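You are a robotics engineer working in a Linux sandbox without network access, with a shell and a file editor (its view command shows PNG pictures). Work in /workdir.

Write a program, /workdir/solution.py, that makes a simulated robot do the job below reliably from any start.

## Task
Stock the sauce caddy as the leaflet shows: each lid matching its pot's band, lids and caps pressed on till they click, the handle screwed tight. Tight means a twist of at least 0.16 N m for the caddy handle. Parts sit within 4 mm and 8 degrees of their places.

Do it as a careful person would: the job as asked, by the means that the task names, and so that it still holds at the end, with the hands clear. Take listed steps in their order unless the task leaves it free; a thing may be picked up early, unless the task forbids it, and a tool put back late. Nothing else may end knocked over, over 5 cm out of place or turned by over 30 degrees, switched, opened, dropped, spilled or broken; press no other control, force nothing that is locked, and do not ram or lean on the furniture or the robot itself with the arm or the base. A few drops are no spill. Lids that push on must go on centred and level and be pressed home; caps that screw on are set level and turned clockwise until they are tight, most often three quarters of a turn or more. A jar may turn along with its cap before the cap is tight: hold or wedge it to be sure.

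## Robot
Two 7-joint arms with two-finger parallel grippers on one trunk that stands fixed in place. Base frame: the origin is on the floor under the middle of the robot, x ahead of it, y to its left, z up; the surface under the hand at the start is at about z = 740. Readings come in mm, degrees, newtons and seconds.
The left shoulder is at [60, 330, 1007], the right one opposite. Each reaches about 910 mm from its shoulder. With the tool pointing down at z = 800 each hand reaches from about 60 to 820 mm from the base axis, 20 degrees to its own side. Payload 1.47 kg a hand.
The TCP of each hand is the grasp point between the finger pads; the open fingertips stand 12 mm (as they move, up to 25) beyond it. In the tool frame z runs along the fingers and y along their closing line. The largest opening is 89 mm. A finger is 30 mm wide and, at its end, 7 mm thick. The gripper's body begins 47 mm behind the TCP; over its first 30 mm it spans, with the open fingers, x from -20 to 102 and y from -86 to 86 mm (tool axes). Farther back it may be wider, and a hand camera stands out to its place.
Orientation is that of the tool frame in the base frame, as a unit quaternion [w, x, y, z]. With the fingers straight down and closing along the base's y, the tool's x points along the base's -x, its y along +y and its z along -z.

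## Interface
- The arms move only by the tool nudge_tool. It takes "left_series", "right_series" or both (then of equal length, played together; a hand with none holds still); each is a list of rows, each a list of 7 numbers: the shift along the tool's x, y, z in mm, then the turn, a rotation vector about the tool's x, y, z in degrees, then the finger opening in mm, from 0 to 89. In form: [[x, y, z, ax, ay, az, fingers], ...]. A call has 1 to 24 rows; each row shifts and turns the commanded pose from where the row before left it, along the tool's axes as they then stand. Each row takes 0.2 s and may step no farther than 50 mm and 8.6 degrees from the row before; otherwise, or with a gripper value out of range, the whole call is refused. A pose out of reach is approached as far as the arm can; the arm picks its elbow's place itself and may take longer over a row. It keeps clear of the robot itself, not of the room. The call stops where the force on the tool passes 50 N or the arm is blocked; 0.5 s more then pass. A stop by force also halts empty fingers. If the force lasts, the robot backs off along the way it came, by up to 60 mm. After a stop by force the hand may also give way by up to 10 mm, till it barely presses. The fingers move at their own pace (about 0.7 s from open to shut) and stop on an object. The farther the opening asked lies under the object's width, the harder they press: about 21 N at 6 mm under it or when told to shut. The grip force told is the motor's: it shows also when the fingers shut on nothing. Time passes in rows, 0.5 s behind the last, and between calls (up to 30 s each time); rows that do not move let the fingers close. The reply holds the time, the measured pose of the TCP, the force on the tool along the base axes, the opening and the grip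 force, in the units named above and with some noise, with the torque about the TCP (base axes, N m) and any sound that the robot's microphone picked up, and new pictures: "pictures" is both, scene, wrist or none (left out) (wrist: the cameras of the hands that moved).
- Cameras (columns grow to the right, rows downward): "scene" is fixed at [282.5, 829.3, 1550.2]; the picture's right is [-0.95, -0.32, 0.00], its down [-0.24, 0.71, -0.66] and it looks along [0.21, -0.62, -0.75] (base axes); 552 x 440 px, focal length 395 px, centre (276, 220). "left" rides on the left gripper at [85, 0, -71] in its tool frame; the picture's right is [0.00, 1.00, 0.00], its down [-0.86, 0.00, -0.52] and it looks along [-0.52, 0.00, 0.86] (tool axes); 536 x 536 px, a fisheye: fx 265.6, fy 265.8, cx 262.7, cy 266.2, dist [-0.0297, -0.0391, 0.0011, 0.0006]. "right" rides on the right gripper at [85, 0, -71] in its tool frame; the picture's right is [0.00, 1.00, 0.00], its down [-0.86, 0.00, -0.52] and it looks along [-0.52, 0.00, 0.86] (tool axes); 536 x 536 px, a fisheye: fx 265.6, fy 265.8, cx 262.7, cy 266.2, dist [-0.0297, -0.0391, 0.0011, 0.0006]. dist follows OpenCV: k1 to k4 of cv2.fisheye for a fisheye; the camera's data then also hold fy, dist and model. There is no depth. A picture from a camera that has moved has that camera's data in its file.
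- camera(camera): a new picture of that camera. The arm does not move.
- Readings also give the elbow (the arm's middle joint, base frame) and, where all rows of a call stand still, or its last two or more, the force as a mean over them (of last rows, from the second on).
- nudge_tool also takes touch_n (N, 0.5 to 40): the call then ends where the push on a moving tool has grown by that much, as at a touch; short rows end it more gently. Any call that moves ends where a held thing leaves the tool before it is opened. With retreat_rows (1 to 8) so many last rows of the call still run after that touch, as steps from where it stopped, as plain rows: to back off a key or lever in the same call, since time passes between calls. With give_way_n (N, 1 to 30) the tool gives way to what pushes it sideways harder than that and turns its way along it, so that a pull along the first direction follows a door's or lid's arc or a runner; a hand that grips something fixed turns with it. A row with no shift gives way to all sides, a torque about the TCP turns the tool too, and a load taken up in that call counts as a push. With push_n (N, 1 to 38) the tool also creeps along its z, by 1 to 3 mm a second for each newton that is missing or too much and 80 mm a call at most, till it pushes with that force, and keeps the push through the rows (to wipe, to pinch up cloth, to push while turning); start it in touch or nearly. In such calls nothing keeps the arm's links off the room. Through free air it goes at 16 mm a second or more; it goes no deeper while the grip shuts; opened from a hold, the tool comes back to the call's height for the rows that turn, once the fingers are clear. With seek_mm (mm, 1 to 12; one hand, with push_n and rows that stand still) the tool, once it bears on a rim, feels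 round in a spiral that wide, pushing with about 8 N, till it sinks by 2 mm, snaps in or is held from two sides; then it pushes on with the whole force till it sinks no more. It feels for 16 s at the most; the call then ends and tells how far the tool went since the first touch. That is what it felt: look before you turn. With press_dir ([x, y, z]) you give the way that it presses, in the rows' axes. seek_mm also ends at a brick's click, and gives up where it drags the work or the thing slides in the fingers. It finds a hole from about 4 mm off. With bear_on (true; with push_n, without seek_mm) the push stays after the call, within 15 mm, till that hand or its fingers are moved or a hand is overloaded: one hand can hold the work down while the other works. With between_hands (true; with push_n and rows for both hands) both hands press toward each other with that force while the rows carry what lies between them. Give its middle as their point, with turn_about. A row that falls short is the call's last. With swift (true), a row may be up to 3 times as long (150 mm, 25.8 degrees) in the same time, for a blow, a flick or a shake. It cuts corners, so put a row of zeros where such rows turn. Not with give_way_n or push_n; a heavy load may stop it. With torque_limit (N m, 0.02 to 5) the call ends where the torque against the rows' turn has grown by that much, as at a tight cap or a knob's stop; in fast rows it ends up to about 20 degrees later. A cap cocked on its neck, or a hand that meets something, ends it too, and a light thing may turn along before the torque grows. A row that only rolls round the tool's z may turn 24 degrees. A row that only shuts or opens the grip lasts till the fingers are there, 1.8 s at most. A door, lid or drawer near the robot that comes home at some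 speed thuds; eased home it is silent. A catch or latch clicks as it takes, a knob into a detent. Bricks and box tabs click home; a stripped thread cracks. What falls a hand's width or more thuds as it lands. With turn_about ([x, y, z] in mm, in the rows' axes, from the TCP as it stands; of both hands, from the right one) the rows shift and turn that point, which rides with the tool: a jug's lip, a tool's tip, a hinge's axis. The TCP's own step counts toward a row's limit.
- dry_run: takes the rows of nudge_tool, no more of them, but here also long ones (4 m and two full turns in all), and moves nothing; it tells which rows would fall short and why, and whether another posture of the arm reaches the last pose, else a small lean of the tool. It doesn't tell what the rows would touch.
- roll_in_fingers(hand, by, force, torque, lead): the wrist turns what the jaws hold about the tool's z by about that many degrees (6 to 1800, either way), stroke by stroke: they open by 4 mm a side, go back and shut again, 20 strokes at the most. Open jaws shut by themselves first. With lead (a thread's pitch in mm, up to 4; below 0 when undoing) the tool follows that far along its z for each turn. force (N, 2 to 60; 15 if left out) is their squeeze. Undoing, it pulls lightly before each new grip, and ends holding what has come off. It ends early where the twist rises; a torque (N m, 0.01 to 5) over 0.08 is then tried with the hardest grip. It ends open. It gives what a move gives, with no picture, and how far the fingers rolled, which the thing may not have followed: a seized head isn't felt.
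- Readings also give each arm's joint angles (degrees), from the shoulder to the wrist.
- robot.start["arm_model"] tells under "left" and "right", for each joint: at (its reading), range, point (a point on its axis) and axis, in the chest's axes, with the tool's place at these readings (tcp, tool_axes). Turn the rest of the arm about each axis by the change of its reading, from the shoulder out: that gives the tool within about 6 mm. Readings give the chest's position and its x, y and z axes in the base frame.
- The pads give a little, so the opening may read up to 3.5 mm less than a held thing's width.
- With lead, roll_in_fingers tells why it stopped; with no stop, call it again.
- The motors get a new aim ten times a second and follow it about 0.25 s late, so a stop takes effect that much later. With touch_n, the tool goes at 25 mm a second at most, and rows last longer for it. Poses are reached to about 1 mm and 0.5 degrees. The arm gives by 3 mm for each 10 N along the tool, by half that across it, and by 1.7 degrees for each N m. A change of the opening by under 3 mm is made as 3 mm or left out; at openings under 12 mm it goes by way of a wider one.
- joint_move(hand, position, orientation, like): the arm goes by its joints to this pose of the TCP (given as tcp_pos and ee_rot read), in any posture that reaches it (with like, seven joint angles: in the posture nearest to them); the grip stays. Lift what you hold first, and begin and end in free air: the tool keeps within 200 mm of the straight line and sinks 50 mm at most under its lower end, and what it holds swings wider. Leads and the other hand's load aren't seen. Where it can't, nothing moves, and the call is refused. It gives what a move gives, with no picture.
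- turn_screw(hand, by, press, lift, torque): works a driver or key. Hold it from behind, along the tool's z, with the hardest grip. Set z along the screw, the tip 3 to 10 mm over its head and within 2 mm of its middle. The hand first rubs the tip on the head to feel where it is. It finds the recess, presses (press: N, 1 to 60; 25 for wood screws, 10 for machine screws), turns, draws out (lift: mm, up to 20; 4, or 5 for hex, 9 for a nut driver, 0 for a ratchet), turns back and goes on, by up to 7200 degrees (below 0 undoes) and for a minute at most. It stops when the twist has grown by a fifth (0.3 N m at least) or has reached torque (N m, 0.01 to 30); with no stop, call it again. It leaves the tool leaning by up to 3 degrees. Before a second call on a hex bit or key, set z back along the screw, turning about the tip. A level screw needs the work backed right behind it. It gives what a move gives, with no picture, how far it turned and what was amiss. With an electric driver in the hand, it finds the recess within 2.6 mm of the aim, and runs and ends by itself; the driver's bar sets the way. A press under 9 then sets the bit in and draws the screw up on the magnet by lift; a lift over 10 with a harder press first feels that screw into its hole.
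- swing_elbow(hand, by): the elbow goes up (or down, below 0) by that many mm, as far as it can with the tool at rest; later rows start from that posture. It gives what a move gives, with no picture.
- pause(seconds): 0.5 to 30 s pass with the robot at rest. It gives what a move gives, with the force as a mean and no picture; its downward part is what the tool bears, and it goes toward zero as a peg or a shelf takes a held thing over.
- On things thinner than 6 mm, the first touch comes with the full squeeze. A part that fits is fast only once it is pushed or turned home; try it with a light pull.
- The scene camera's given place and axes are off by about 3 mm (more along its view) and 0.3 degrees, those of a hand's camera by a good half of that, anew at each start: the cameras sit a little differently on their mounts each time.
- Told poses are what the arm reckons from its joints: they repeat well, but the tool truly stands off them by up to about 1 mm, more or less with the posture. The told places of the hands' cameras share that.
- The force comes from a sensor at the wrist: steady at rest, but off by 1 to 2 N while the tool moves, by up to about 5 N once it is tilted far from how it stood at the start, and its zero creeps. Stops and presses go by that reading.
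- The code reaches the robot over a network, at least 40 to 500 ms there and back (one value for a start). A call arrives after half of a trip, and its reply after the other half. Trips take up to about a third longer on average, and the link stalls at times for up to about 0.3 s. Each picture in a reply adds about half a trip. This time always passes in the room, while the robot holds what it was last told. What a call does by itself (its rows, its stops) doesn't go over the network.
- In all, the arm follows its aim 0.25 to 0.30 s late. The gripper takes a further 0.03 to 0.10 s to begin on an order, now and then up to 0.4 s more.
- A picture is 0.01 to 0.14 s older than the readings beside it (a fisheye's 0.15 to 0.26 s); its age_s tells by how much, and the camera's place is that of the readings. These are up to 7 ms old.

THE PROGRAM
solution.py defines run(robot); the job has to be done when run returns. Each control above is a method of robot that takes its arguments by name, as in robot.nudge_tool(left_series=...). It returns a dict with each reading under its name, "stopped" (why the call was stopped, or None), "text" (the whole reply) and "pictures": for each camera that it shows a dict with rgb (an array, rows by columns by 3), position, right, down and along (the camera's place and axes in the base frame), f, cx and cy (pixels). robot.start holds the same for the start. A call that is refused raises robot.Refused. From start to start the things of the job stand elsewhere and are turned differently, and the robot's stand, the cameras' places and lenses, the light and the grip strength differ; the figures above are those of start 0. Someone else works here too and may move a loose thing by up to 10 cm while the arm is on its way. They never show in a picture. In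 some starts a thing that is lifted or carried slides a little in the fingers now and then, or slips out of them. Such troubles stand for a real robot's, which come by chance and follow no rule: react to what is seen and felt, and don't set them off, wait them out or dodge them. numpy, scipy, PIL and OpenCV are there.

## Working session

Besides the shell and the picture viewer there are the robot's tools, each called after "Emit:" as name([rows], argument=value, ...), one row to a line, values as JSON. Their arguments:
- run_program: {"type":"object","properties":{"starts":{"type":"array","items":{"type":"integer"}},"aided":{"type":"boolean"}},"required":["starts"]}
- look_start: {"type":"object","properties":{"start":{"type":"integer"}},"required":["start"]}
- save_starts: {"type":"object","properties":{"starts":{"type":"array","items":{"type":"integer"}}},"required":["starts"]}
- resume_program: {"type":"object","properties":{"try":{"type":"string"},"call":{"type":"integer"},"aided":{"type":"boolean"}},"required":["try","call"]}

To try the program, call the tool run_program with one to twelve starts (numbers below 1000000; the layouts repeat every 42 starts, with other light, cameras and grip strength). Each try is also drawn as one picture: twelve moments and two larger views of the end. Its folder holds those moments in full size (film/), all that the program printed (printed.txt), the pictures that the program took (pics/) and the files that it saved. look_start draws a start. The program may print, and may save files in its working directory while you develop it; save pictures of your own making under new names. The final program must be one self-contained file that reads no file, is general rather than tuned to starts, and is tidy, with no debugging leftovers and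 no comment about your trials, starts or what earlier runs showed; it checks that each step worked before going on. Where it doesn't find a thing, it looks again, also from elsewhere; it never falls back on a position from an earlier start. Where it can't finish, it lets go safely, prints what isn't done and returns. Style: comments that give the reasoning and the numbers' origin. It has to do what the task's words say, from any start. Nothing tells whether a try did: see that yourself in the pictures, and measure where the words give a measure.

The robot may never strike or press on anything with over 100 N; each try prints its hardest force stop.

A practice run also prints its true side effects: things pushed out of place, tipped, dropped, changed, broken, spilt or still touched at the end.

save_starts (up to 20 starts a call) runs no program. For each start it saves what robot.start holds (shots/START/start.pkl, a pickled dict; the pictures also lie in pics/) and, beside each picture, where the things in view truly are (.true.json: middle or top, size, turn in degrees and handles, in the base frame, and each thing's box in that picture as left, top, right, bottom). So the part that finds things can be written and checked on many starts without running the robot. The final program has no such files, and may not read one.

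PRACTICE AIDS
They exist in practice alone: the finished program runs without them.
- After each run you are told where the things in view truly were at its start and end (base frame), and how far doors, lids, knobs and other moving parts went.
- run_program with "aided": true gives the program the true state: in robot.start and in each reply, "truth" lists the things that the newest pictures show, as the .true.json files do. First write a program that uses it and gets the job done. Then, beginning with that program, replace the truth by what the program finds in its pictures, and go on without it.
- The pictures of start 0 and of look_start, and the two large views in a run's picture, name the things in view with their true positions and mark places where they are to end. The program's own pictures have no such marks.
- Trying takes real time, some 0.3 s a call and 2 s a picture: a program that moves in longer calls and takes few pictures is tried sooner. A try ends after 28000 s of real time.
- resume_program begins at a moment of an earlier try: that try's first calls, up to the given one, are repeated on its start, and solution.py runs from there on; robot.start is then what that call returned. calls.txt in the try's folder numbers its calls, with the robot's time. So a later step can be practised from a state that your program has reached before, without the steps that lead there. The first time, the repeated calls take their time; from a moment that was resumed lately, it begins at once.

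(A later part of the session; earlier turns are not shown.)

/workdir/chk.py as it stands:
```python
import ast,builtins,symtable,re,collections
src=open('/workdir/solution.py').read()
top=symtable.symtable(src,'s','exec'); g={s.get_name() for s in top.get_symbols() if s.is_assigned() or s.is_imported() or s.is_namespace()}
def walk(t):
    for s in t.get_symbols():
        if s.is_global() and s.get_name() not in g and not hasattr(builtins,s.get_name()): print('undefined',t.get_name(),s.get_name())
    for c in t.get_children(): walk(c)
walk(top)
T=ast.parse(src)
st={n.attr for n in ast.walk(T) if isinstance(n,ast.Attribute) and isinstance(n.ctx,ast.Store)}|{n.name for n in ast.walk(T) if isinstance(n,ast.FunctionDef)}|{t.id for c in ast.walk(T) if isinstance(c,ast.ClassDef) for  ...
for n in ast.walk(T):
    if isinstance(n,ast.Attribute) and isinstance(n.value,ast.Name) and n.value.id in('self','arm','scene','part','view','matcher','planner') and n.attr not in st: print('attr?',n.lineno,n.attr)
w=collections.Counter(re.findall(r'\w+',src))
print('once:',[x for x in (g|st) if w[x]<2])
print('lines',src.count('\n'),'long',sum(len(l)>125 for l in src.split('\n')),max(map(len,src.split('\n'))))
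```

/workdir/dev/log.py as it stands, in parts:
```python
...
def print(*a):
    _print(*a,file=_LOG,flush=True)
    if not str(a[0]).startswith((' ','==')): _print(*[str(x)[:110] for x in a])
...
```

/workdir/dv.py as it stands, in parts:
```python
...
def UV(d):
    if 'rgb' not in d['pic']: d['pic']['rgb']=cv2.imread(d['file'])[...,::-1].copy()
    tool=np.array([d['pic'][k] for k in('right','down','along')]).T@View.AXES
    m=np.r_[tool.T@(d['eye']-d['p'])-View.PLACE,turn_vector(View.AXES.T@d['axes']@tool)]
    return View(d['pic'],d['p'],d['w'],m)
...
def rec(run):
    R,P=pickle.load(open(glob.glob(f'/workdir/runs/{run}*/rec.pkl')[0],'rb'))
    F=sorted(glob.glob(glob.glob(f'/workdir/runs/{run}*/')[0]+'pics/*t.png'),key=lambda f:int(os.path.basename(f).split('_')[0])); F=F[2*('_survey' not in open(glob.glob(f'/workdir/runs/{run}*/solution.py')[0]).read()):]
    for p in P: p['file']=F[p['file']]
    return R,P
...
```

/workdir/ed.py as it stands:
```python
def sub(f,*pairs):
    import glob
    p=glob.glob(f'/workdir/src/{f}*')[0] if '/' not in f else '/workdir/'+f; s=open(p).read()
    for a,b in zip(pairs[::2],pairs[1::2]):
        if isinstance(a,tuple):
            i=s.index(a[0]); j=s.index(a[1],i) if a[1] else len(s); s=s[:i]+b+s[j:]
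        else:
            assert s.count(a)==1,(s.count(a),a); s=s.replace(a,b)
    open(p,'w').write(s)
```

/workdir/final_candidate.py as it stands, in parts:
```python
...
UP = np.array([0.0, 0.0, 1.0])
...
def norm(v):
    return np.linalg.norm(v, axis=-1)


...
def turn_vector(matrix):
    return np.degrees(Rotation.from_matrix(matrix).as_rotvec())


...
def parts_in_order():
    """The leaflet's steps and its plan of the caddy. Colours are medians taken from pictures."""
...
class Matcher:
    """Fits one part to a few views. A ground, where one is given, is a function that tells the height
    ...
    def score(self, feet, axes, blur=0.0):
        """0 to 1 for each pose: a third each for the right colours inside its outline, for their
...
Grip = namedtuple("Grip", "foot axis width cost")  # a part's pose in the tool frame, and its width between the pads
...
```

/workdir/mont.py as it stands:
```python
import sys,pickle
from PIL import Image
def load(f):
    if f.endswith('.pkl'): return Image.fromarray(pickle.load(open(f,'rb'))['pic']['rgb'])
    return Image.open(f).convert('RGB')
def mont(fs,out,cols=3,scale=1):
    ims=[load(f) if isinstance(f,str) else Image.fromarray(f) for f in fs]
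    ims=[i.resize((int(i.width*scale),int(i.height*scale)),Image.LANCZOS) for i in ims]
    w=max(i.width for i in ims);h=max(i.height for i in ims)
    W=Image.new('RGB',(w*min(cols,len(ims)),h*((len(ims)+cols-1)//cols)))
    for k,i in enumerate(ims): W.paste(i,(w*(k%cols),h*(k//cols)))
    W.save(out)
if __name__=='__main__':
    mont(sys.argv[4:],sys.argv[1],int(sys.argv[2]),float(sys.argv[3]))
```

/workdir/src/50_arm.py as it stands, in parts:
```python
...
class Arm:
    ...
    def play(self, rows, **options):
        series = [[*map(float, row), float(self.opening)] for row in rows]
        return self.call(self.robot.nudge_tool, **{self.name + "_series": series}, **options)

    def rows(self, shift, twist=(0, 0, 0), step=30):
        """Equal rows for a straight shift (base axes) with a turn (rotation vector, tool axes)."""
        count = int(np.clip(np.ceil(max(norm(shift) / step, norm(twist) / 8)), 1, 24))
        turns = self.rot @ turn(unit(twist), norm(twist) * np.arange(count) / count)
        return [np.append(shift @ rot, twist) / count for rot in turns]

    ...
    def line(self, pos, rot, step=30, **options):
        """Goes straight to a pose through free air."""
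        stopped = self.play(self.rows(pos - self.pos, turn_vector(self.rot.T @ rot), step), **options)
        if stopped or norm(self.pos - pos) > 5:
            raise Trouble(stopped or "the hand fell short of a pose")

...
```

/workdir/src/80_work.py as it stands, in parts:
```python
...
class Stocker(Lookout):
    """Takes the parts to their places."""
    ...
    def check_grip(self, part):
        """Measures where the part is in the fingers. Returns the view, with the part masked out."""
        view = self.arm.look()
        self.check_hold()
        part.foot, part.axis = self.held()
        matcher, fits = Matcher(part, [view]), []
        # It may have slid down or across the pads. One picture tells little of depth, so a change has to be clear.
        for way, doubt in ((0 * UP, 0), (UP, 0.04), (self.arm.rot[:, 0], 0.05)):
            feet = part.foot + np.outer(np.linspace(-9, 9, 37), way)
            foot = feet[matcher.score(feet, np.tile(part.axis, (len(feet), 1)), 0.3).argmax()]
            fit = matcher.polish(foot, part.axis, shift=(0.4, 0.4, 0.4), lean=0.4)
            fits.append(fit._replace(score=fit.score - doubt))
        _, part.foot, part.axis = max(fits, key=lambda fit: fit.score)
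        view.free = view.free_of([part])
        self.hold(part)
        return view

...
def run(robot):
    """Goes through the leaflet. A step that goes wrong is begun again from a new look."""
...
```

View /workdir/v/a.png

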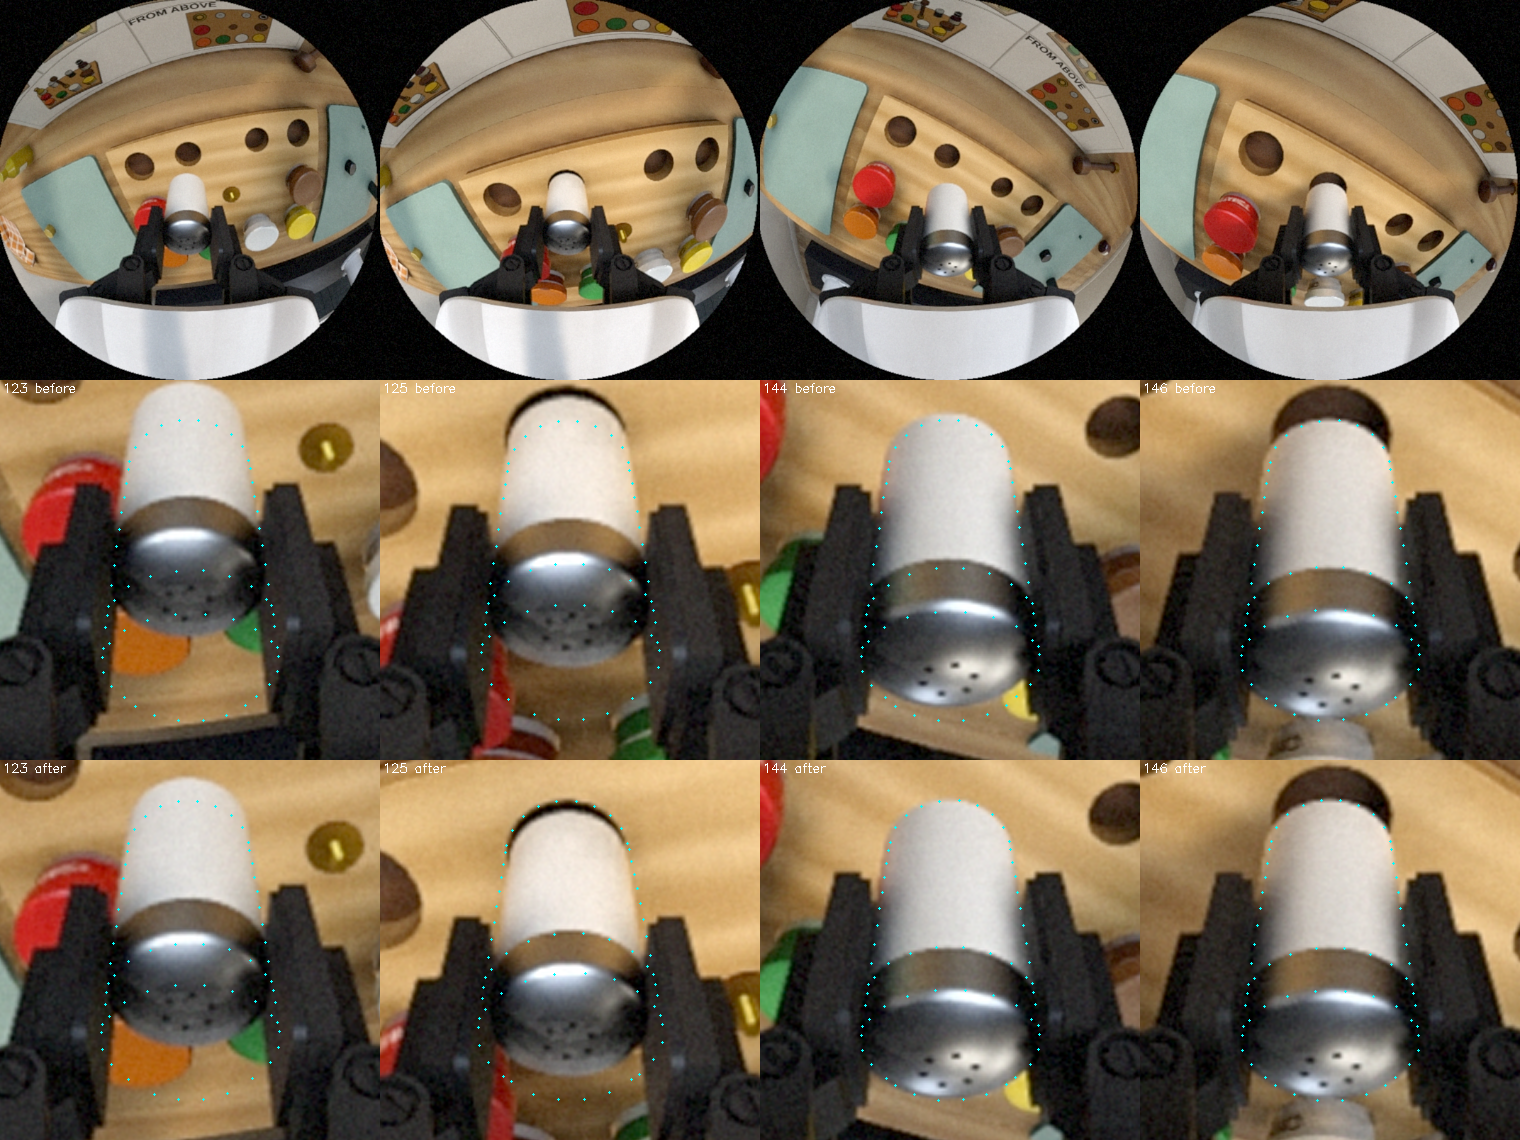

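```bash
cd /workdir && cp -r src src_038 && python3 - <<'E'
from ed import sub
sub('80','''        for way, doubt in ((0 * UP, 0), (UP, 0.04), (self.arm.rot[:, 0], 0.05)):
            feet = part.foot + np.outer(np.linspace(-9, 9, 37), way)
''','''        slides = [(0 * UP, 0, 0), (UP, 0, 0.04), (self.arm.rot[:, 0], 0, 0.05)]
        if not part.base:  # unlike a lid or cap, it is tall enough to stay between the pads after a long slide
            slides.append((UP, -18, 0.1))
        for way, middle, doubt in slides:
            feet = part.foot + np.outer(middle + np.linspace(-9, 9, 37), way)
''')
sub('50','''    def line(self, pos, rot, step=30, **options):
        """Goes straight to a pose through free air."""
        stopped = self.play(self.rows(pos - self.pos, turn_vector(self.rot.T @ rot), step), **options)
        if stopped or norm(self.pos - pos) > 5:
''','''    def line(self, pos, rot, slack=5, **options):
        """Goes straight to a pose through free air."""
        stopped = self.play(self.rows(pos - self.pos, turn_vector(self.rot.T @ rot)), **options)
        if stopped or norm(self.pos - pos) > slack:
''','''            self.line(top, self.rot)
''','''            self.line(top, self.rot, slack=16)  # a hand that was pressing springs back by up to 15 mm
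''')
E
grep -n "\.line(" src/*.py
cat > t33.py <<'E'
# replays check_grip on all recorded grips; lists those whose result differs from the recorded one
from dv import *
from types import SimpleNamespace as NS
from multiprocessing import Pool
def job(run):
    R,P=rec(run); out=[]; n=0
    for k,r in enumerate(R):
        if r[0]!='grip' or 'lid' in r[1] or 'cap' in r[1]: continue
        v=UV(P[r[2][0]]); s=Stocker.__new__(Stocker); s.arm=NS(look=lambda:v,pos=v.tcp,rot=Rotation.from_matrix(v.tool).as_matrix(),width=r[3][2]); s.grip=Grip(*r[3]); p={p.name:p for p in parts_in_order()}[r[1]]
        sc=[]; o=Matcher.polish
        def pol(self,*a,**kw): x=o(self,*a,**kw); sc.append(round(x.score,2)); return x
        Matcher.polish=pol; s.check_grip(p); Matcher.polish=o
        out.append((run[9:],k,r[1],sc,(s.grip.foot-r[3][0]).round(1),(r[4][0]-r[3][0]).round(1)))
    return out
runs=[os.path.basename(os.path.dirname(f)) for a in sys.argv[1:] for f in sorted(glob.glob(f'/workdir/runs/{a}*/rec.pkl'))]
with Pool(2) as pool: A=sum(pool.map(job,runs,1),[])
A.sort(key=lambda a:max(a[3][0],a[3][1]-.04,a[3][2]-.05)-a[3][3]); print(len(A))
for a in A[:14]: print(*a)
print('weakest'); A.sort(key=lambda a:max(a[3]))
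for a in A[:12]: print(*a)
E
time timeout 560 python3 t33.py 038 034 033
```

```text
src/50_arm.py:171:            self.line(top, self.rot, slack=16)  # a hand that was pressing springs back by up to 15 mm
src/50_arm.py:173:            self.line(np.append(self.pos[:2], max(self.pos[2], HIGH)), self.rot, touch_n=15)
src/50_arm.py:183:            self.line(pos, rot)
src/50_arm.py:207:                self.line(*pose, touch_n=15)
src/70_job.py:41:            arm.line(np.append(arm.pos[:2], max(arm.pos[2], HIGH)), arm.rot)
src/80_work.py:96:        self.arm.line(*tool_pose(self.grip, Pose(target.foot + 14 * UP, target.axis), rot))
src/80_work.py:126:            arm.line(*over(seat.rim + 16))
src/80_work.py:130:            arm.line(*over(seat.rim + 8))
513
504040 123 salt shaker [np.float64(0.12), np.float64(0.22), np.float64(0.23), np.float64(0.45)] [-0.1 -0.5 20.9] [ 0.  -0.4  8. ]
504040 125 salt shaker [np.float64(0.16), np.float64(0.19), np.float64(0.2), np.float64(0.42)] [-0.  -0.2 12.9] [ 9.2 -0.5  0.1]
504038 154 vinegar cruet [np.float64(0.21), np.float64(0.26), np.float64(0.21), np.float64(0.24)] [1.8 0.1 2.2] [1.8 0.1 2.2]
8412 162 vinegar cruet [np.float64(0.23), np.float64(0.26), np.float64(0.25), np.float64(0.25)] [ 0.  -0.1  0.2] [-0.  -0.2  0.2]
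504003 152 vinegar cruet [np.float64(0.27), np.float64(0.31), np.float64(0.29), np.float64(0.28)] [-0.3 -0.2  1.3] [-0.3 -0.2  1.3]
42029 144 vinegar cruet [np.float64(0.26), np.float64(0.27), np.float64(0.26), np.float64(0.27)] [-0.3 -0.2  0.2] [-0.2 -0.1  0.2]
504028 152 vinegar cruet [np.float64(0.23), np.float64(0.26), np.float64(0.23), np.float64(0.24)] [0.2 0.1 0. ] [0.2 0.1 0. ]
504035 146 vinegar cruet [np.float64(0.24), np.float64(0.28), np.float64(0.24), np.float64(0.25)] [-0.1  0.3  0.3] [-0.1  0.3  0.3]
8414 146 vinegar cruet [np.float64(0.23), np.float64(0.25), np.float64(0.23), np.float64(0.24)] [0.2 0.2 0. ] [0.2 0.1 0. ]
504040 181 vinegar cruet [np.float64(0.23), np.float64(0.24), np.float64(0.22), np.float64(0.23)] [-0.3 -0.2  0.2] [-0.3 -0.2  0.2]
42021 144 vinegar cruet [np.float64(0.21), np.float64(0.22), np.float64(0.21), np.float64(0.2)] [-0.2  0.   0.2] [-0.2 -0.   0.2]
8409 202 handle [np.float64(0.27), np.float64(0.27), np.float64(0.27), np.float64(0.26)] [-0.2 -0.  -0.1] [-0.2 -0.  -0.1]
8417 167 vinegar cruet [np.float64(0.28), np.float64(0.3), np.float64(0.28), np.float64(0.27)] [-0.3 -0.1  0.1] [-0.3 -0.1  0.1]
504040 207 handle [np.float64(0.25), np.float64(0.26), np.float64(0.24), np.float64(0.23)] [-0.3 -0.7 -0.3] [-0.2 -0.7 -0.3]
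weakest
8409 150 salt shaker [np.float64(0.16), np.float64(0.17), np.float64(0.17), np.float64(0.11)] [-0.1  0.   0.2] [-0.1  0.   0.2]
42021 117 salt shaker [np.float64(0.16), np.float64(0.17), np.float64(0.17), np.float64(0.08)] [ 0.  -0.   0.2] [-0.  -0.   0.2]
42021 115 salt shaker [np.float64(0.18), np.float64(0.17), np.float64(0.17), np.float64(0.06)] [-0.4  0.3  0. ] [-0.3  0.3  0.1]
504039 139 pepper shaker [np.float64(0.19), np.float64(0.2), np.float64(0.19), np.float64(0.13)] [ 0.  -0.1 -0.1] [ 0.  -0.2 -0.1]
8417 14 carrot pot [np.float64(0.19), np.float64(0.18), np.float64(0.21), np.float64(0.11)] [ 0.2 -0.1 -0.5] [ 0.2 -0.1 -0.5]
42021 18 celery pot [np.float64(0.21), np.float64(0.21), np.float64(0.21), np.float64(0.11)] [-0.2 -0.1  0.2] [-0.2 -0.   0.2]
42021 144 vinegar cruet [np.float64(0.21), np.float64(0.22), np.float64(0.21), np.float64(0.2)] [-0.2  0.   0.2] [-0.2 -0.   0.2]
8415 150 vinegar cruet [np.float64(0.22), np.float64(0.22), np.float64(0.22), np.float64(0.18)] [0.3 0.4 0.1] [0.4 0.4 0.1]
42022 128 pepper shaker [np.float64(0.23), np.float64(0.23), np.float64(0.23), np.float64(0.18)] [ 0.3  0.  -0.1] [ 0.3  0.  -0.2]
8412 149 oil cruet [np.float64(0.23), np.float64(0.23), np.float64(0.23), np.float64(0.18)] [ 0.   0.2 -0. ] [-0.   0.1  0. ]
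504040 181 vinegar cruet [np.float64(0.23), np.float64(0.24), np.float64(0.22), np.float64(0.23)] [-0.3 -0.2  0.2] [-0.3 -0.2  0.2]
504003 137 oil cruet [np.float64(0.15), np.float64(0.17), np.float64(0.24), np.float64(0.14)] [3.1 0.1 0.7] [3.1 0.1 0.7]
real	0m41.290s
user	1m14.804s
sys	0m3.619s
```

```bash
cd /workdir && python3 - <<'E'
from ed import sub
sub('80',('''        matcher, fits = Matcher(part, [view]), []
''','''            foot = feet[matcher.score(feet'''),'''@@''') if 0 else None
s=open('src/80_work.py').read()
a=s.index("        # It may have slid down or across the pads."); b=s.index("            foot = feet[matcher.score(feet")
s=s[:a]+'''        # It may have slid down or across the pads. One picture tells little of depth, so a change has to be clear.
        span = np.linspace(-9, 9, 37)[:, None]
        guesses = [(0 * span, 0), (span * UP, 0.04), (span * self.arm.rot[:, 0], 0.05)]
        if not part.base:  # unlike a lid or cap, it is tall enough to stay between the pads after a long slide
            guesses.append(((span - 18) * UP, 0.1))
        for slides, doubt in guesses:
            feet = part.foot + slides
'''+s[b:]
open('src/80_work.py','w').write(s)
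E
timeout 300 python3 t33.py 038 | head -5 | cut -c1-200; python3 build.py && python3 chk.py; cat src/00_head.py src/15_parts.py src/70_job.py
```

```text
175
504040 123 salt shaker [np.float64(0.12), np.float64(0.22), np.float64(0.23), np.float64(0.45)] [-0.1 -0.5 20.9] [ 0.  -0.4  8. ]
504040 125 salt shaker [np.float64(0.16), np.float64(0.19), np.float64(0.2), np.float64(0.42)] [-0.  -0.2 12.9] [ 9.2 -0.5  0.1]
504038 154 vinegar cruet [np.float64(0.21), np.float64(0.26), np.float64(0.21), np.float64(0.24)] [1.8 0.1 2.2] [1.8 0.1 2.2]
504003 152 vinegar cruet [np.float64(0.27), np.float64(0.31), np.float64(0.29), np.float64(0.28)] [-0.3 -0.2  1.3] [-0.3 -0.2  1.3]
once: []
lines 1735 long 0 120
"""Stock the sauce caddy: pots, lids, shakers, cruets, caps and the handle, in the leaflet's order.

Every part is a body of revolution, so its pose is a foot point and an axis. Parts are found by
fitting their shapes and colours to the hand cameras' pictures. A small planner picks a grip that is
in reach and clear of the neighbours; a part that lies on its side, or that only the other arm can
take to its hole, is first set down on a free spot. Units: mm, degrees and newtons, in the base frame.
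"""
from collections import namedtuple

import cv2
import numpy as np
from scipy.ndimage import gaussian_filter, percentile_filter
from scipy.optimize import least_squares, linear_sum_assignment
from scipy.spatial.transform import Rotation

# ---------------------------------------------------------------- geometry

UP = np.array([0.0, 0.0, 1.0])
DOWN = np.diag([-1.0, 1.0, -1.0])  # tool axes with the fingers down and the camera toward the robot


def unit(v):
    v = np.asarray(v, float)
    return v / np.maximum(np.linalg.norm(v, axis=-1, keepdims=True), 1e-9)


def norm(v):
    return np.linalg.norm(v, axis=-1)


def turn(axis, degrees):
    """Rotation matrix (or a stack of them) about a unit axis."""
    return Rotation.from_rotvec(np.radians(np.asarray(degrees, float))[..., None] * axis).as_matrix()


def turn_vector(matrix):
    return np.degrees(Rotation.from_matrix(matrix).as_rotvec())


def angle(a, b):
    return np.degrees(np.arccos(np.clip(np.sum(unit(a) * unit(b), -1), -1, 1)))


def level(degrees):
    """Horizontal unit vector(s) with this heading."""
    a = np.radians(degrees)
    return np.stack([np.cos(a), np.sin(a), 0 * a], -1)


def heading(v):
    return np.degrees(np.arctan2(v[..., 1], v[..., 0]))


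def across(axis):
    """Two unit vectors square to the axis and to each other."""
    other = np.where(np.abs(axis[..., 2:]) < 0.7, UP, [0.0, 1.0, 0.0])
    first = unit(np.cross(other, axis))
    return first, np.cross(axis, first)


def swing(a, b):
    """The smallest rotation that takes direction a to direction b."""
    pivot = np.cross(a, b)
    return turn(unit(pivot) if norm(pivot) > 1e-6 else across(a)[0], angle(a, b))

class Part:
    """A loose part: what it looks like, where it belongs and where it was last seen."""

    def __init__(self, name, shape, colours, place, base=None):
        self.name, self.shape, self.colours = name, shape, colours
        self.place = np.array([*place, 0.0])  # in the caddy's frame, whose x runs along its long side
        self.base = base  # the pot or cruet that a lid or cap goes on
        self.score, self.foot, self.axis = 0, None, UP
        self.proven = 0  # its score when the fingers last found it where it was seen
        self.laid = UP  # its axis when it last left the fingers
        self.doubted = []  # places where something else may have been taken for it
        self.done = False

    @property
    def middle(self):
        return self.foot + self.axis * self.shape.height / 2

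    def forget(self, place):
        self.foot, self.doubted = None, self.doubted + [place]

    def swap_ends(self):
        self.foot, self.axis = self.foot + self.axis * self.shape.height, -self.axis


def parts_in_order():
    """The leaflet's steps and its plan of the caddy. Colours are medians taken from pictures."""
    pots, lids, cruets, caps = [], [], [], []
    for name, place, glass, band, contents, lid in (
            ("carrot", (-111, -72), (139, 88, 68), (160, 80, 35), (178, 81, 28), (188, 95, 34)),
            ("celery", (-37, -72), (95, 112, 76), (42, 85, 45), (104, 134, 63), (43, 104, 53)),
            ("onion", (37, -72), (125, 125, 120), (130, 131, 134), (156, 152, 143), (185, 186, 189)),
            ("garlic", (111, -72), (131, 120, 82), (150, 130, 38), (159, 141, 83), (195, 165, 36)),
            ("tomato", (-111, 2), (112, 60, 63), (120, 32, 30), (145, 35, 34), (152, 29, 29)),
            ("walnut", (111, 2), (79, 64, 55), (67, 50, 38), (95, 65, 42), (92, 62, 46))):
        pots.append(Part(name + " pot", POT, (glass, band, contents), place))
        lids.append(Part(name + " lid", LID, (lid,), place, pots[-1]))
    steel = (115, 115, 119)
    shakers = [Part("salt shaker", SHAKER, ((125, 128, 125), steel), (-45, 74)),
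               Part("pepper shaker", SHAKER, ((23, 27, 26), steel), (45, 74))]
    for name, place, glass, cap in (("oil", (-111, 74), (130, 110, 26), (175, 135, 55)),
                                    ("vinegar", (111, 74), (47, 23, 27), (32, 33, 35))):
        cruets.append(Part(name + " cruet", CRUET, (glass,), place))
        caps.append(Part(name + " cap", CAP, (cap, 0.3 * np.array(cap) + 4), place, cruets[-1]))
    return pots + lids + shakers + cruets + caps + [Part("handle", HANDLE, ((68, 47, 38), (125, 92, 28)), (0, 2))]
# ---------------------------------------------------------------- looking around


class Lookout:
    """Moves the hand cameras about and keeps the scene up to date."""

    def __init__(self, robot):
        self.scene = Scene()
        self.arms = [Arm(robot, name, self.scene) for name in ("left", "right")]

    def use(self, arm):
        """Gives one arm the table."""
        for other in self.arms:
            if other is not arm:
                other.park()
        return arm

    def nearest_arm(self, point):
        return min(self.arms, key=lambda arm: norm(arm.chain.shoulder - point))

    def views_of(self, arm, target, distance, bearings, slope=0.7):
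        """Pictures of a point from these sides, 35 degrees off the vertical unless the slope says
        otherwise. A bearing of 0 is the side away from the shoulder."""
        views = []
        for bearing in bearings:
            pose = arm.viewpoint(target, distance, UP + slope * level(heading(target - arm.chain.shoulder) + bearing))
            try:
                if pose:
                    self.use(arm).travel(*pose)
                    if arm.opening < OPEN:  # shut fingers would hide the middle of the picture
                        arm.set_fingers(OPEN)
                    views.append(arm.look())
            except Trouble as trouble:
                print(f"A view was left out: {trouble}")
        return views

    def first_look(self):
        """Finds caddy and leaflet from above the leaflet's top, where the hands can meet nothing."""
        scene, views = self.scene, [arm.view() for arm in self.arms]
        for arm in self.arms:
            arm.line(np.append(arm.pos[:2], max(arm.pos[2], HIGH)), arm.rot)
        for x, y in ((520, 220), (400, 150), (620, 330)):
            for arm in sorted(self.arms, key=lambda arm: arm.pos[1] * arm.side):
                arm.cross(np.array([x, y * arm.side, HIGH + 10]), turn(UP, 75 * arm.side) @ DOWN)
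                views.append(arm.look())
            agreement, scene.caddy, _ = scene.search_caddy(views)
            scene.leaflet = find_board(views, leaflet_at, (*scene.caddy.middle[:2] + [220, 0], 0), PAPER)
            if agreement > 0.5 and scene.leaflet:
                break
        if agreement < 0.2 or not scene.leaflet:  # before the cameras are calibrated, half of the rims may disagree
            raise Trouble("the caddy and its leaflet were not found")

    def calibrate(self, arm):
        """The caddy's holes, seen from four sides and two distances, tell how the camera sits on its mount."""
        scene = self.scene
        for shift in (0, 30, 60):
            way = (scene.caddy.middle - arm.chain.shoulder) * [1, 1, 0]
            target = scene.caddy.middle - unit(way) * np.clip(norm(way) - 590, 0, 110)
            views = self.views_of(arm, target, 300, (shift - 135, shift + 45))
            views += self.views_of(arm, target, 225, (shift + 135, shift - 45))
            if views:
                agreement, caddy, mount = scene.fit_caddy(views, scene.caddy, arm.mount)
                if agreement > 0.65:
                    arm.mount, scene.caddy = mount, caddy
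                    return views
                scene.caddy = scene.search_caddy(views)[1]
        raise Trouble("the caddy's holes were not seen clearly")

    def find_caddy(self):
        """Makes sure of the caddy's place after a step has gone wrong: it is as loose as the parts."""
        scene = self.scene
        for distance, bearings in ((260, (-120, 120)), (330, (-90, 180, 90))):
            middle = scene.caddy.middle
            views = self.views_of(self.nearest_arm(middle), middle, distance, bearings, slope=0.4)
            agreement, caddy, _ = scene.search_caddy(views) if views else (0, None, None)
            if agreement > 0.5:
                scene.move_caddy(caddy)
                return

    def sweep(self, arm, ahead=0, aside=0):
        """Pictures from straight above that cover this arm's mat and a hand's length around it."""
        spots = [(x, 200) for x in (-150, -30, 90, 200)] + [(x, 390) for x in (200, 90, -30, -150)]
        return [view for x, y in spots for view in self.views_of(
            arm, self.scene.caddy.middle + [x + ahead, (y + aside) * arm.side, 0], 235, [0], slope=0)]

    def survey(self):
        """Finds everything, and looks closer at what was hard to tell, since the hands have to keep clear of all."""
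        scene = self.scene
        self.first_look()
        views = [view for arm in self.arms[::-1] for view in self.calibrate(arm) + self.sweep(arm)]
        x, y, _ = scene.caddy.middle
        scene.leaflet = find_board(views, leaflet_at, (x + 220, y, 0), PAPER) or scene.leaflet
        mats = []
        for arm in self.arms:
            guess = (x - 20, y + 310 * arm.side, 0)
            mats.append(find_board(views, mat_at, guess, TEAL)
                        or find_board(self.sweep(arm, 0, 60), mat_at, guess, TEAL))
        if not all(mats):
            raise Trouble("a mat was not found")
        scene.set_mats(*mats)
        scene.identify(scene.parts, views, scene.caddy.middle, 700, 0.6 * SEEN)
        for part in scene.parts:
            if part.score < SURE:
                self.locate(part)

    def search_table(self, offset):
        """Identifies all loose parts anew. An offset takes the cameras farther out, where a part may have rolled."""
        scene, views = self.scene, []
        for arm in self.arms:
            views += self.views_of(arm, scene.caddy.middle, 260, (-120, 120), slope=0.4)
            views += self.sweep(arm, 2 * offset, offset)
        return scene.identify(scene.loose(), views, scene.caddy.middle, 800, 0.6 * SEEN)

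    def locate(self, part):
        """Looks at a part from three sides, which also shows its neighbours. Where it is not, it is
        sought around there and then all over the table. Tells whether it was found."""
        scene = self.scene
        for attempt in range(7):
            if part.foot is None and part in self.search_table((20, 0, 50, 100)[attempt % 4]):
                continue
            spot = part.middle
            views = self.views_of(self.nearest_arm(spot), spot, 220, np.array([-120, 0, 120]) + 25 * attempt)
            lost = [other for other in scene.others() if not other.done and norm(other.middle - spot) < 110
                    and not (views and scene.refit(other, views, other is part))]
            missing = scene.identify(lost, views, spot, 220, 0.8 * SURE)
            if part not in lost:
                return True
            if part in missing or attempt % 3 == 2:
                part.forget(spot)
        return False
```

```bash
cd /workdir && cp solution.py final_candidate.py && md5sum solution.py && grep -c "pickle\|_wrap\|open(" solution.py
```

```text
c29bd897609f35b3fb3cb6e5bcced746  solution.py
0
```

Emit:
run_program(starts=[630002,630005,630008,630011,630014,630017,630020])

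```text
start 630002: the program ran to its end; ended at 1769 s after 910 calls; force stops 0; side effects: none; picture: runs/039_start630002/film.png
truly, at the start (base frame, mm): sauce caddy middle [617.0, 83.0, 760.0], turned -3.0 degrees; carrot pot middle [423.0, 388.0, 773.0], turned -114.0 degrees; celery pot middle [590.0, 336.0, 773.0], turned 166.0 degrees; onion pot middle [379.0, -227.0, 769.0], turned 38.0 degrees; garlic pot middle [511.0, -92.0, 770.0], turned -71.0 degrees; tomato pot middle [509.0, 221.0, 764.0], turned -3.0 degrees; walnut pot middle [470.0, -233.0, 773.0], turned -71.0 degrees; oil cruet middle [611.0, 421.0, 797.0], turned 156.0 degrees; vinegar cruet middle [738.0, -367.0, 787.0], turned -102.0 degrees; small salt shaker middle [528.0, 440.0, 783.0], turned -117.0 degrees; small pepper shaker middle [598.0, -303.0, 783.0], turned 127.0 degrees; orange pot lid middle [565.0, 521.0, 754.0], turned -103.0 degrees; green pot lid middle [400.0, 275.0, 753.0], turned 166.0 degrees; white pot lid middle [603.0, -210.0, 756.0], turned -135.0 degrees; yellow pot lid middle [427.0, -125.0, 756.0], turned -171.0 degrees; red pot lid middle [453.0, 465.0, 756.0], turned 86.0 degrees
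truly, at the end (base frame, mm): sauce caddy middle [618.0, 83.0, 760.0], turned -3.0 degrees; carrot pot middle [504.0, 18.0, 771.0], turned -143.0 degrees; celery pot middle [577.0, 14.0, 771.0], turned 92.0 degrees; onion pot middle [651.0, 10.0, 771.0], turned 171.0 degrees; garlic pot middle [725.0, 6.0, 771.0], turned -132.0 degrees; tomato pot middle [507.0, 93.0, 771.0], turned -12.0 degrees; walnut pot middle [517.0, -157.0, 773.0], turned -82.0 degrees; oil cruet middle [511.0, 163.0, 795.0], turned 111.0 degrees; vinegar cruet middle [733.0, 151.0, 795.0], turned -58.0 degrees; small salt shaker middle [577.0, 160.0, 781.0], turned -132.0 degrees; small pepper shaker middle [666.0, 155.0, 781.0], turned 178.0 degrees; orange pot lid middle [504.0, 18.0, 792.0], turned 137.0 degrees; green pot lid middle [577.0, 14.0, 792.0], turned -90.0 degrees; white pot lid middle [651.0, 10.0, 792.0], turned -135.0 degrees; yellow pot lid middle [725.0, 6.0, 792.0], turned -169.0 degrees; red pot lid middle [507.0, 93.0, 792.0], turned 42.0 degrees
walnut pot: the hand fell short of a pose
walnut pot: it was moved
walnut pot: the hand fell short of a pose
walnut pot: the hand fell short of a pose
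walnut pot: the hand fell short of a pose
walnut pot: the hand fell short of a pose
garlic lid: stopped in row 4 (left hand): the held thing left the tool; the commanded pose is now the measured one
Not done: walnut pot, walnut lid

start 630005: the program ran to its end; ended at 1427 s after 743 calls; force stops 0; side effects: none; picture: runs/039_start630005/film.png
truly, at the start (base frame, mm): sauce caddy middle [428.0, -20.0, 760.0], turned -90.0 degrees; carrot pot middle [297.0, 286.0, 773.0], turned -85.0 degrees; celery pot middle [319.0, 396.0, 773.0], turned -83.0 degrees; onion pot middle [446.0, -435.0, 773.0], turned -168.0 degrees; garlic pot middle [270.0, -419.0, 773.0], turned 168.0 degrees; tomato pot middle [382.0, 213.0, 773.0], turned -85.0 degrees; walnut pot middle [285.0, -330.0, 773.0], turned -90.0 degrees; oil cruet middle [567.0, 264.0, 797.0], turned 24.0 degrees; vinegar cruet middle [585.0, -277.0, 787.0], turned -87.0 degrees; small salt shaker middle [451.0, 340.0, 783.0], turned -85.0 degrees; small pepper shaker middle [441.0, -316.0, 783.0], turned -11.0 degrees; orange pot lid middle [375.0, 293.0, 756.0], turned -85.0 degrees; green pot lid middle [253.0, 200.0, 753.0], turned -51.0 degrees; white pot lid middle [357.0, -356.0, 756.0], turned 166.0 degrees; yellow pot lid middle [252.0, -229.0, 756.0], turned 17.0 degrees; red pot lid middle [240.0, 386.0, 753.0], turned 86.0 degrees
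truly, at the end (base frame, mm): sauce caddy middle [428.0, -19.0, 760.0], turned -90.0 degrees; carrot pot middle [357.0, 92.0, 771.0], turned -100.0 degrees; celery pot middle [358.0, 17.0, 771.0], turned -144.0 degrees; onion pot middle [357.0, -57.0, 771.0], turned -123.0 degrees; garlic pot middle [358.0, -130.0, 771.0], turned -117.0 degrees; tomato pot middle [432.0, 91.0, 771.0], turned -85.0 degrees; walnut pot middle [432.0, -131.0, 771.0], turned -60.0 degrees; oil cruet middle [504.0, 92.0, 795.0], turned 22.0 degrees; vinegar cruet middle [503.0, -130.0, 795.0], turned -118.0 degrees; small salt shaker middle [503.0, 26.0, 781.0], turned -100.0 degrees; small pepper shaker middle [504.0, -64.0, 781.0], turned 19.0 degrees; orange pot lid middle [357.0, 92.0, 792.0], turned -115.0 degrees; green pot lid middle [358.0, 17.0, 792.0], turned -80.0 degrees; white pot lid middle [357.0, -57.0, 792.0], turned -105.0 degrees; yellow pot lid middle [358.0, -130.0, 792.0], turned 32.0 degrees; red pot lid middle [432.0, 91.0, 792.0], turned 55.0 degrees
onion lid: it was moved
The caddy is stocked.

start 630008: the program ran to its end; ended at 1986 s after 839 calls; force stops 0; side effects: none; picture: runs/039_start630008/film.png
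truly, at the start (base frame, mm): sauce caddy middle [535.0, 194.0, 760.0], turned -91.0 degrees; carrot pot middle [385.0, 490.0, 773.0], turned -90.0 degrees; celery pot middle [468.0, 600.0, 773.0], turned -165.0 degrees; onion pot middle [354.0, -307.0, 764.0], turned -174.0 degrees; garlic pot middle [466.0, -25.0, 773.0], turned 15.0 degrees; tomato pot middle [480.0, 397.0, 773.0], turned 46.0 degrees; walnut pot middle [336.0, -178.0, 773.0], turned -89.0 degrees; oil cruet middle [718.0, 678.0, 760.0], turned 138.0 degrees; vinegar cruet middle [723.0, -213.0, 760.0], turned 89.0 degrees; small salt shaker middle [543.0, 530.0, 783.0], turned -90.0 degrees; small pepper shaker middle [513.0, -213.0, 783.0], turned -43.0 degrees; orange pot lid middle [553.0, 618.0, 755.0], turned -89.0 degrees; green pot lid middle [345.0, 387.0, 754.0], turned 117.0 degrees; white pot lid middle [449.0, -138.0, 756.0], turned -91.0 degrees; yellow pot lid middle [360.0, -9.0, 755.0], turned -11.0 degrees; red pot lid middle [364.0, 587.0, 756.0], turned 80.0 degrees
truly, at the end (base frame, mm): sauce caddy middle [536.0, 194.0, 760.0], turned -91.0 degrees; carrot pot middle [467.0, 306.0, 771.0], turned -158.0 degrees; celery pot middle [466.0, 232.0, 771.0], turned 135.0 degrees; onion pot middle [465.0, 158.0, 771.0], turned 12.0 degrees; garlic pot middle [464.0, 84.0, 771.0], turned 15.0 degrees; tomato pot middle [541.0, 305.0, 771.0], turned 61.0 degrees; walnut pot middle [538.0, 84.0, 771.0], turned -59.0 degrees; oil cruet middle [613.0, 305.0, 795.0], turned 0.0 degrees; vinegar cruet middle [610.0, 82.0, 795.0], turned 74.0 degrees; small salt shaker middle [612.0, 238.0, 781.0], turned -134.0 degrees; small pepper shaker middle [611.0, 149.0, 781.0], turned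 3.0 degrees; orange pot lid middle [467.0, 306.0, 792.0], turned -179.0 degrees; green pot lid middle [466.0, 232.0, 792.0], turned 86.0 degrees; white pot lid middle [465.0, 158.0, 792.0], turned -91.0 degrees; yellow pot lid middle [464.0, 84.0, 792.0], turned -57.0 degrees; red pot lid middle [541.0, 305.0, 792.0], turned 20.0 degrees
carrot pot: stopped in row 4 (left hand): the held thing left the tool; the commanded pose is now the measured one
carrot pot: stopped in row 4 (left hand): the held thing left the tool; the commanded pose is now the measured one
carrot pot: it was moved
vinegar cruet: stopped in row 5 (right hand): the held thing left the tool; the commanded pose is now the measured one
vinegar cruet: stopped in row 5 (right hand): the held thing left the tool; the commanded pose is now the measured one
The caddy is stocked.

start 630011: the program ran to its end; ended at 1577 s after 792 calls; force stops 0; side effects: none; picture: runs/039_start630011/film.png
truly, at the start (base frame, mm): sauce caddy middle [591.0, 24.0, 760.0], turned 173.0 degrees; carrot pot middle [491.0, 325.0, 773.0], turned -91.0 degrees; celery pot middle [513.0, 420.0, 773.0], turned -90.0 degrees; onion pot middle [413.0, -334.0, 773.0], turned -95.0 degrees; garlic pot middle [503.0, -181.0, 773.0], turned -95.0 degrees; tomato pot middle [513.0, 260.0, 773.0], turned -90.0 degrees; walnut pot middle [419.0, -254.0, 773.0], turned -95.0 degrees; oil cruet middle [766.0, 292.0, 781.0], turned -61.0 degrees; vinegar cruet middle [689.0, -298.0, 797.0], turned 89.0 degrees; small salt shaker middle [592.0, 329.0, 783.0], turned -31.0 degrees; small pepper shaker middle [579.0, -155.0, 783.0], turned 130.0 degrees; orange pot lid middle [595.0, 450.0, 756.0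], turned -97.0 degrees; green pot lid middle [404.0, 258.0, 756.0], turned -78.0 degrees; white pot lid middle [497.0, -260.0, 756.0], turned -95.0 degrees; yellow pot lid middle [415.0, -160.0, 756.0], turned 70.0 degrees; red pot lid middle [409.0, 471.0, 753.0], turned 142.0 degrees
truly, at the end (base frame, mm): sauce caddy middle [591.0, 24.0, 760.0], turned 173.0 degrees; carrot pot middle [711.0, 80.0, 771.0], turned -106.0 degrees; celery pot middle [638.0, 90.0, 771.0], turned -120.0 degrees; onion pot middle [564.0, 100.0, 771.0], turned -16.0 degrees; garlic pot middle [491.0, 109.0, 771.0], turned -89.0 degrees; tomato pot middle [701.0, 7.0, 771.0], turned -120.0 degrees; walnut pot middle [481.0, 35.0, 771.0], turned -29.0 degrees; oil cruet middle [692.0, -65.0, 795.0], turned 61.0 degrees; vinegar cruet middle [472.0, -35.0, 795.0], turned 135.0 degrees; small salt shaker middle [627.0, -56.0, 781.0], turned -46.0 degrees; small pepper shaker middle [536.0, -43.0, 781.0], turned 129.0 degrees; orange pot lid middle [711.0, 80.0, 792.0], turned -158.0 degrees; green pot lid middle [638.0, 90.0, 792.0], turned -78.0 degrees; white pot lid middle [564.0, 100.0, 792.0], turned -79.0 degrees; yellow pot lid middle [491.0, 109.0, 792.0], turned 101.0 degrees; red pot lid middle [701.0, 7.0, 792.0], turned -11.0 degrees
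onion pot: it was moved
garlic pot: stopped (right hand): the held thing left the tool; the commanded pose is now the measured one
walnut pot: stopped (right hand): the held thing left the tool; the commanded pose is now the measured one
The caddy is stocked.

start 630014: the program ran to its end; ended at 1684 s after 880 calls; force stops 0; side effects: none; picture: runs/039_start630014/film.png
truly, at the start (base frame, mm): sauce caddy middle [528.0, 30.0, 760.0], turned -90.0 degrees; carrot pot middle [385.0, 340.0, 773.0], turned -90.0 degrees; celery pot middle [463.0, 458.0, 773.0], turned 114.0 degrees; onion pot middle [383.0, -355.0, 773.0], turned -91.0 degrees; garlic pot middle [465.0, -197.0, 773.0], turned -91.0 degrees; tomato pot middle [463.0, 260.0, 773.0], turned -90.0 degrees; walnut pot middle [327.0, -289.0, 769.0], turned 5.0 degrees; oil cruet middle [689.0, 332.0, 787.0], turned 124.0 degrees; vinegar cruet middle [743.0, -343.0, 760.0], turned 91.0 degrees; small salt shaker middle [534.0, 347.0, 783.0], turned -103.0 degrees; small pepper shaker middle [526.0, -237.0, 783.0], turned -97.0 degrees; orange pot lid middle [463.0, 340.0, 756.0], turned -90.0 degrees; green pot lid middle [357.0, 206.0, 752.0], turned 127.0 degrees; white pot lid middle [463.0, -277.0, 756.0], turned -91.0 degrees; yellow pot lid middle [350.0, -168.0, 754.0], turned -59.0 degrees; red pot lid middle [372.0, 469.0, 755.0], turned -174.0 degrees
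truly, at the end (base frame, mm): sauce caddy middle [529.0, 31.0, 760.0], turned -90.0 degrees; carrot pot middle [458.0, 142.0, 771.0], turned -105.0 degrees; celery pot middle [459.0, 68.0, 771.0], turned 35.0 degrees; onion pot middle [458.0, -7.0, 771.0], turned -32.0 degrees; garlic pot middle [458.0, -81.0, 771.0], turned -92.0 degrees; tomato pot middle [532.0, 142.0, 771.0], turned -143.0 degrees; walnut pot middle [533.0, -80.0, 771.0], turned 34.0 degrees; oil cruet middle [604.0, 141.0, 795.0], turned 108.0 degrees; vinegar cruet middle [604.0, -80.0, 795.0], turned 164.0 degrees; small salt shaker middle [604.0, 75.0, 781.0], turned -117.0 degrees; small pepper shaker middle [604.0, -14.0, 781.0], turned -67.0 degrees; orange pot lid middle [458.0, 142.0, 792.0], turned -135.0 degrees; green pot lid middle [459.0, 68.0, 792.0], turned -172.0 degrees; white pot lid middle [458.0, -7.0, 792.0], turned -76.0 degrees; yellow pot lid middle [458.0, -81.0, 792.0], turned -162.0 degrees; red pot lid middle [532.0, 142.0, 792.0], turned 81.0 degrees
tomato pot: stopped in row 1 (left hand): the held thing left the tool; the commanded pose is now the measured one
oil cap: stopped in row 4 (left hand): the held thing left the tool; the commanded pose is now the measured one
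handle: stopped in row 4 (right hand): the held thing left the tool; the commanded pose is now the measured one
The caddy is stocked.

start 630017: the program ran to its end; ended at 1591 s after 840 calls; force stops 0; side effects: none; picture: runs/039_start630017/film.png
truly, at the start (base frame, mm): sauce caddy middle [537.0, 156.0, 760.0], turned 3.0 degrees; carrot pot middle [366.0, 440.0, 773.0], turned -93.0 degrees; celery pot middle [460.0, 557.0, 773.0], turned -88.0 degrees; onion pot middle [544.0, -321.0, 769.0], turned 58.0 degrees; garlic pot middle [463.0, -88.0, 773.0], turned 124.0 degrees; tomato pot middle [516.0, 426.0, 773.0], turned -95.0 degrees; walnut pot middle [327.0, -196.0, 769.0], turned 167.0 degrees; oil cruet middle [616.0, 441.0, 797.0], turned -155.0 degrees; vinegar cruet middle [694.0, -194.0, 787.0], turned 153.0 degrees; small salt shaker middle [522.0, 358.0, 783.0], turned 44.0 degrees; small pepper shaker middle [465.0, -269.0, 783.0], turned -35.0 degrees; orange pot lid middle [444.0, 436.0, 756.0], turned -93.0 degrees; green pot lid middle [428.0, 354.0, 756.0], turned -45.0 degrees; white pot lid middle [463.0, -180.0, 756.0], turned -90.0 degrees; yellow pot lid middle [345.0, -70.0, 753.0], turned 26.0 degrees; red pot lid middle [349.0, 540.0, 756.0], turned -170.0 degrees
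truly, at the end (base frame, mm): sauce caddy middle [538.0, 156.0, 760.0], turned 3.0 degrees; carrot pot middle [431.0, 78.0, 771.0], turned -123.0 degrees; celery pot middle [505.0, 83.0, 771.0], turned -132.0 degrees; onion pot middle [578.0, 87.0, 771.0], turned -166.0 degrees; garlic pot middle [653.0, 91.0, 771.0], turned 170.0 degrees; tomato pot middle [427.0, 152.0, 771.0], turned -170.0 degrees; walnut pot middle [649.0, 164.0, 771.0], turned 124.0 degrees; oil cruet middle [423.0, 224.0, 795.0], turned 129.0 degrees; vinegar cruet middle [645.0, 236.0, 795.0], turned 139.0 degrees; small salt shaker middle [488.0, 229.0, 781.0], turned 135.0 degrees; small pepper shaker middle [579.0, 233.0, 781.0], turned 11.0 degrees; orange pot lid middle [431.0, 78.0, 792.0], turned -153.0 degrees; green pot lid middle [505.0, 83.0, 792.0], turned -89.0 degrees; white pot lid middle [578.0, 87.0, 792.0], turned -46.0 degrees; yellow pot lid middle [653.0, 91.0, 792.0], turned 41.0 degrees; red pot lid middle [427.0, 152.0, 792.0], turned 145.0 degrees
onion lid: it was moved
salt shaker: stopped in row 4 (left hand): the held thing left the tool; the commanded pose is now the measured one
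The caddy is stocked.

start 630020: the program ran to its end; ended at 1390 s after 729 calls; force stops 0; side effects: none; picture: runs/039_start630020/film.png
truly, at the start (base frame, mm): sauce caddy middle [393.0, 39.0, 760.0], turned -98.0 degrees; carrot pot middle [476.0, 464.0, 773.0], turned 91.0 degrees; celery pot middle [404.0, 481.0, 769.0], turned 51.0 degrees; onion pot middle [321.0, -421.0, 769.0], turned 27.0 degrees; garlic pot middle [413.0, -200.0, 773.0], turned -90.0 degrees; tomato pot middle [297.0, 249.0, 773.0], turned 99.0 degrees; walnut pot middle [496.0, -250.0, 773.0], turned -125.0 degrees; oil cruet middle [694.0, 261.0, 760.0], turned 88.0 degrees; vinegar cruet middle [653.0, -393.0, 787.0], turned -16.0 degrees; small salt shaker middle [472.0, 410.0, 783.0], turned 89.0 degrees; small pepper shaker middle [475.0, -360.0, 783.0], turned -150.0 degrees; orange pot lid middle [412.0, 264.0, 756.0], turned -110.0 degrees; green pot lid middle [315.0, 365.0, 756.0], turned -137.0 degrees; white pot lid middle [318.0, -282.0, 756.0], turned 106.0 degrees; yellow pot lid middle [317.0, -176.0, 756.0], turned -132.0 degrees; red pot lid middle [285.0, 471.0, 751.0], turned 25.0 degrees
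truly, at the end (base frame, mm): sauce caddy middle [393.0, 40.0, 760.0], turned -98.0 degrees; carrot pot middle [339.0, 159.0, 771.0], turned 121.0 degrees; celery pot middle [328.0, 86.0, 771.0], turned -82.0 degrees; onion pot middle [319.0, 12.0, 771.0], turned 179.0 degrees; garlic pot middle [309.0, -60.0, 771.0], turned -45.0 degrees; tomato pot middle [412.0, 149.0, 771.0], turned 69.0 degrees; walnut pot middle [382.0, -71.0, 771.0], turned -111.0 degrees; oil cruet middle [483.0, 140.0, 795.0], turned -153.0 degrees; vinegar cruet middle [453.0, -80.0, 795.0], turned 42.0 degrees; small salt shaker middle [474.0, 74.0, 781.0], turned 59.0 degrees; small pepper shaker middle [461.0, -14.0, 781.0], turned -90.0 degrees; orange pot lid middle [339.0, 159.0, 792.0], turned -110.0 degrees; green pot lid middle [328.0, 86.0, 792.0], turned 162.0 degrees; white pot lid middle [319.0, 12.0, 792.0], turned 136.0 degrees; yellow pot lid middle [309.0, -60.0, 792.0], turned -132.0 degrees; red pot lid middle [412.0, 149.0, 792.0], turned 26.0 degrees
The caddy is stocked.
```

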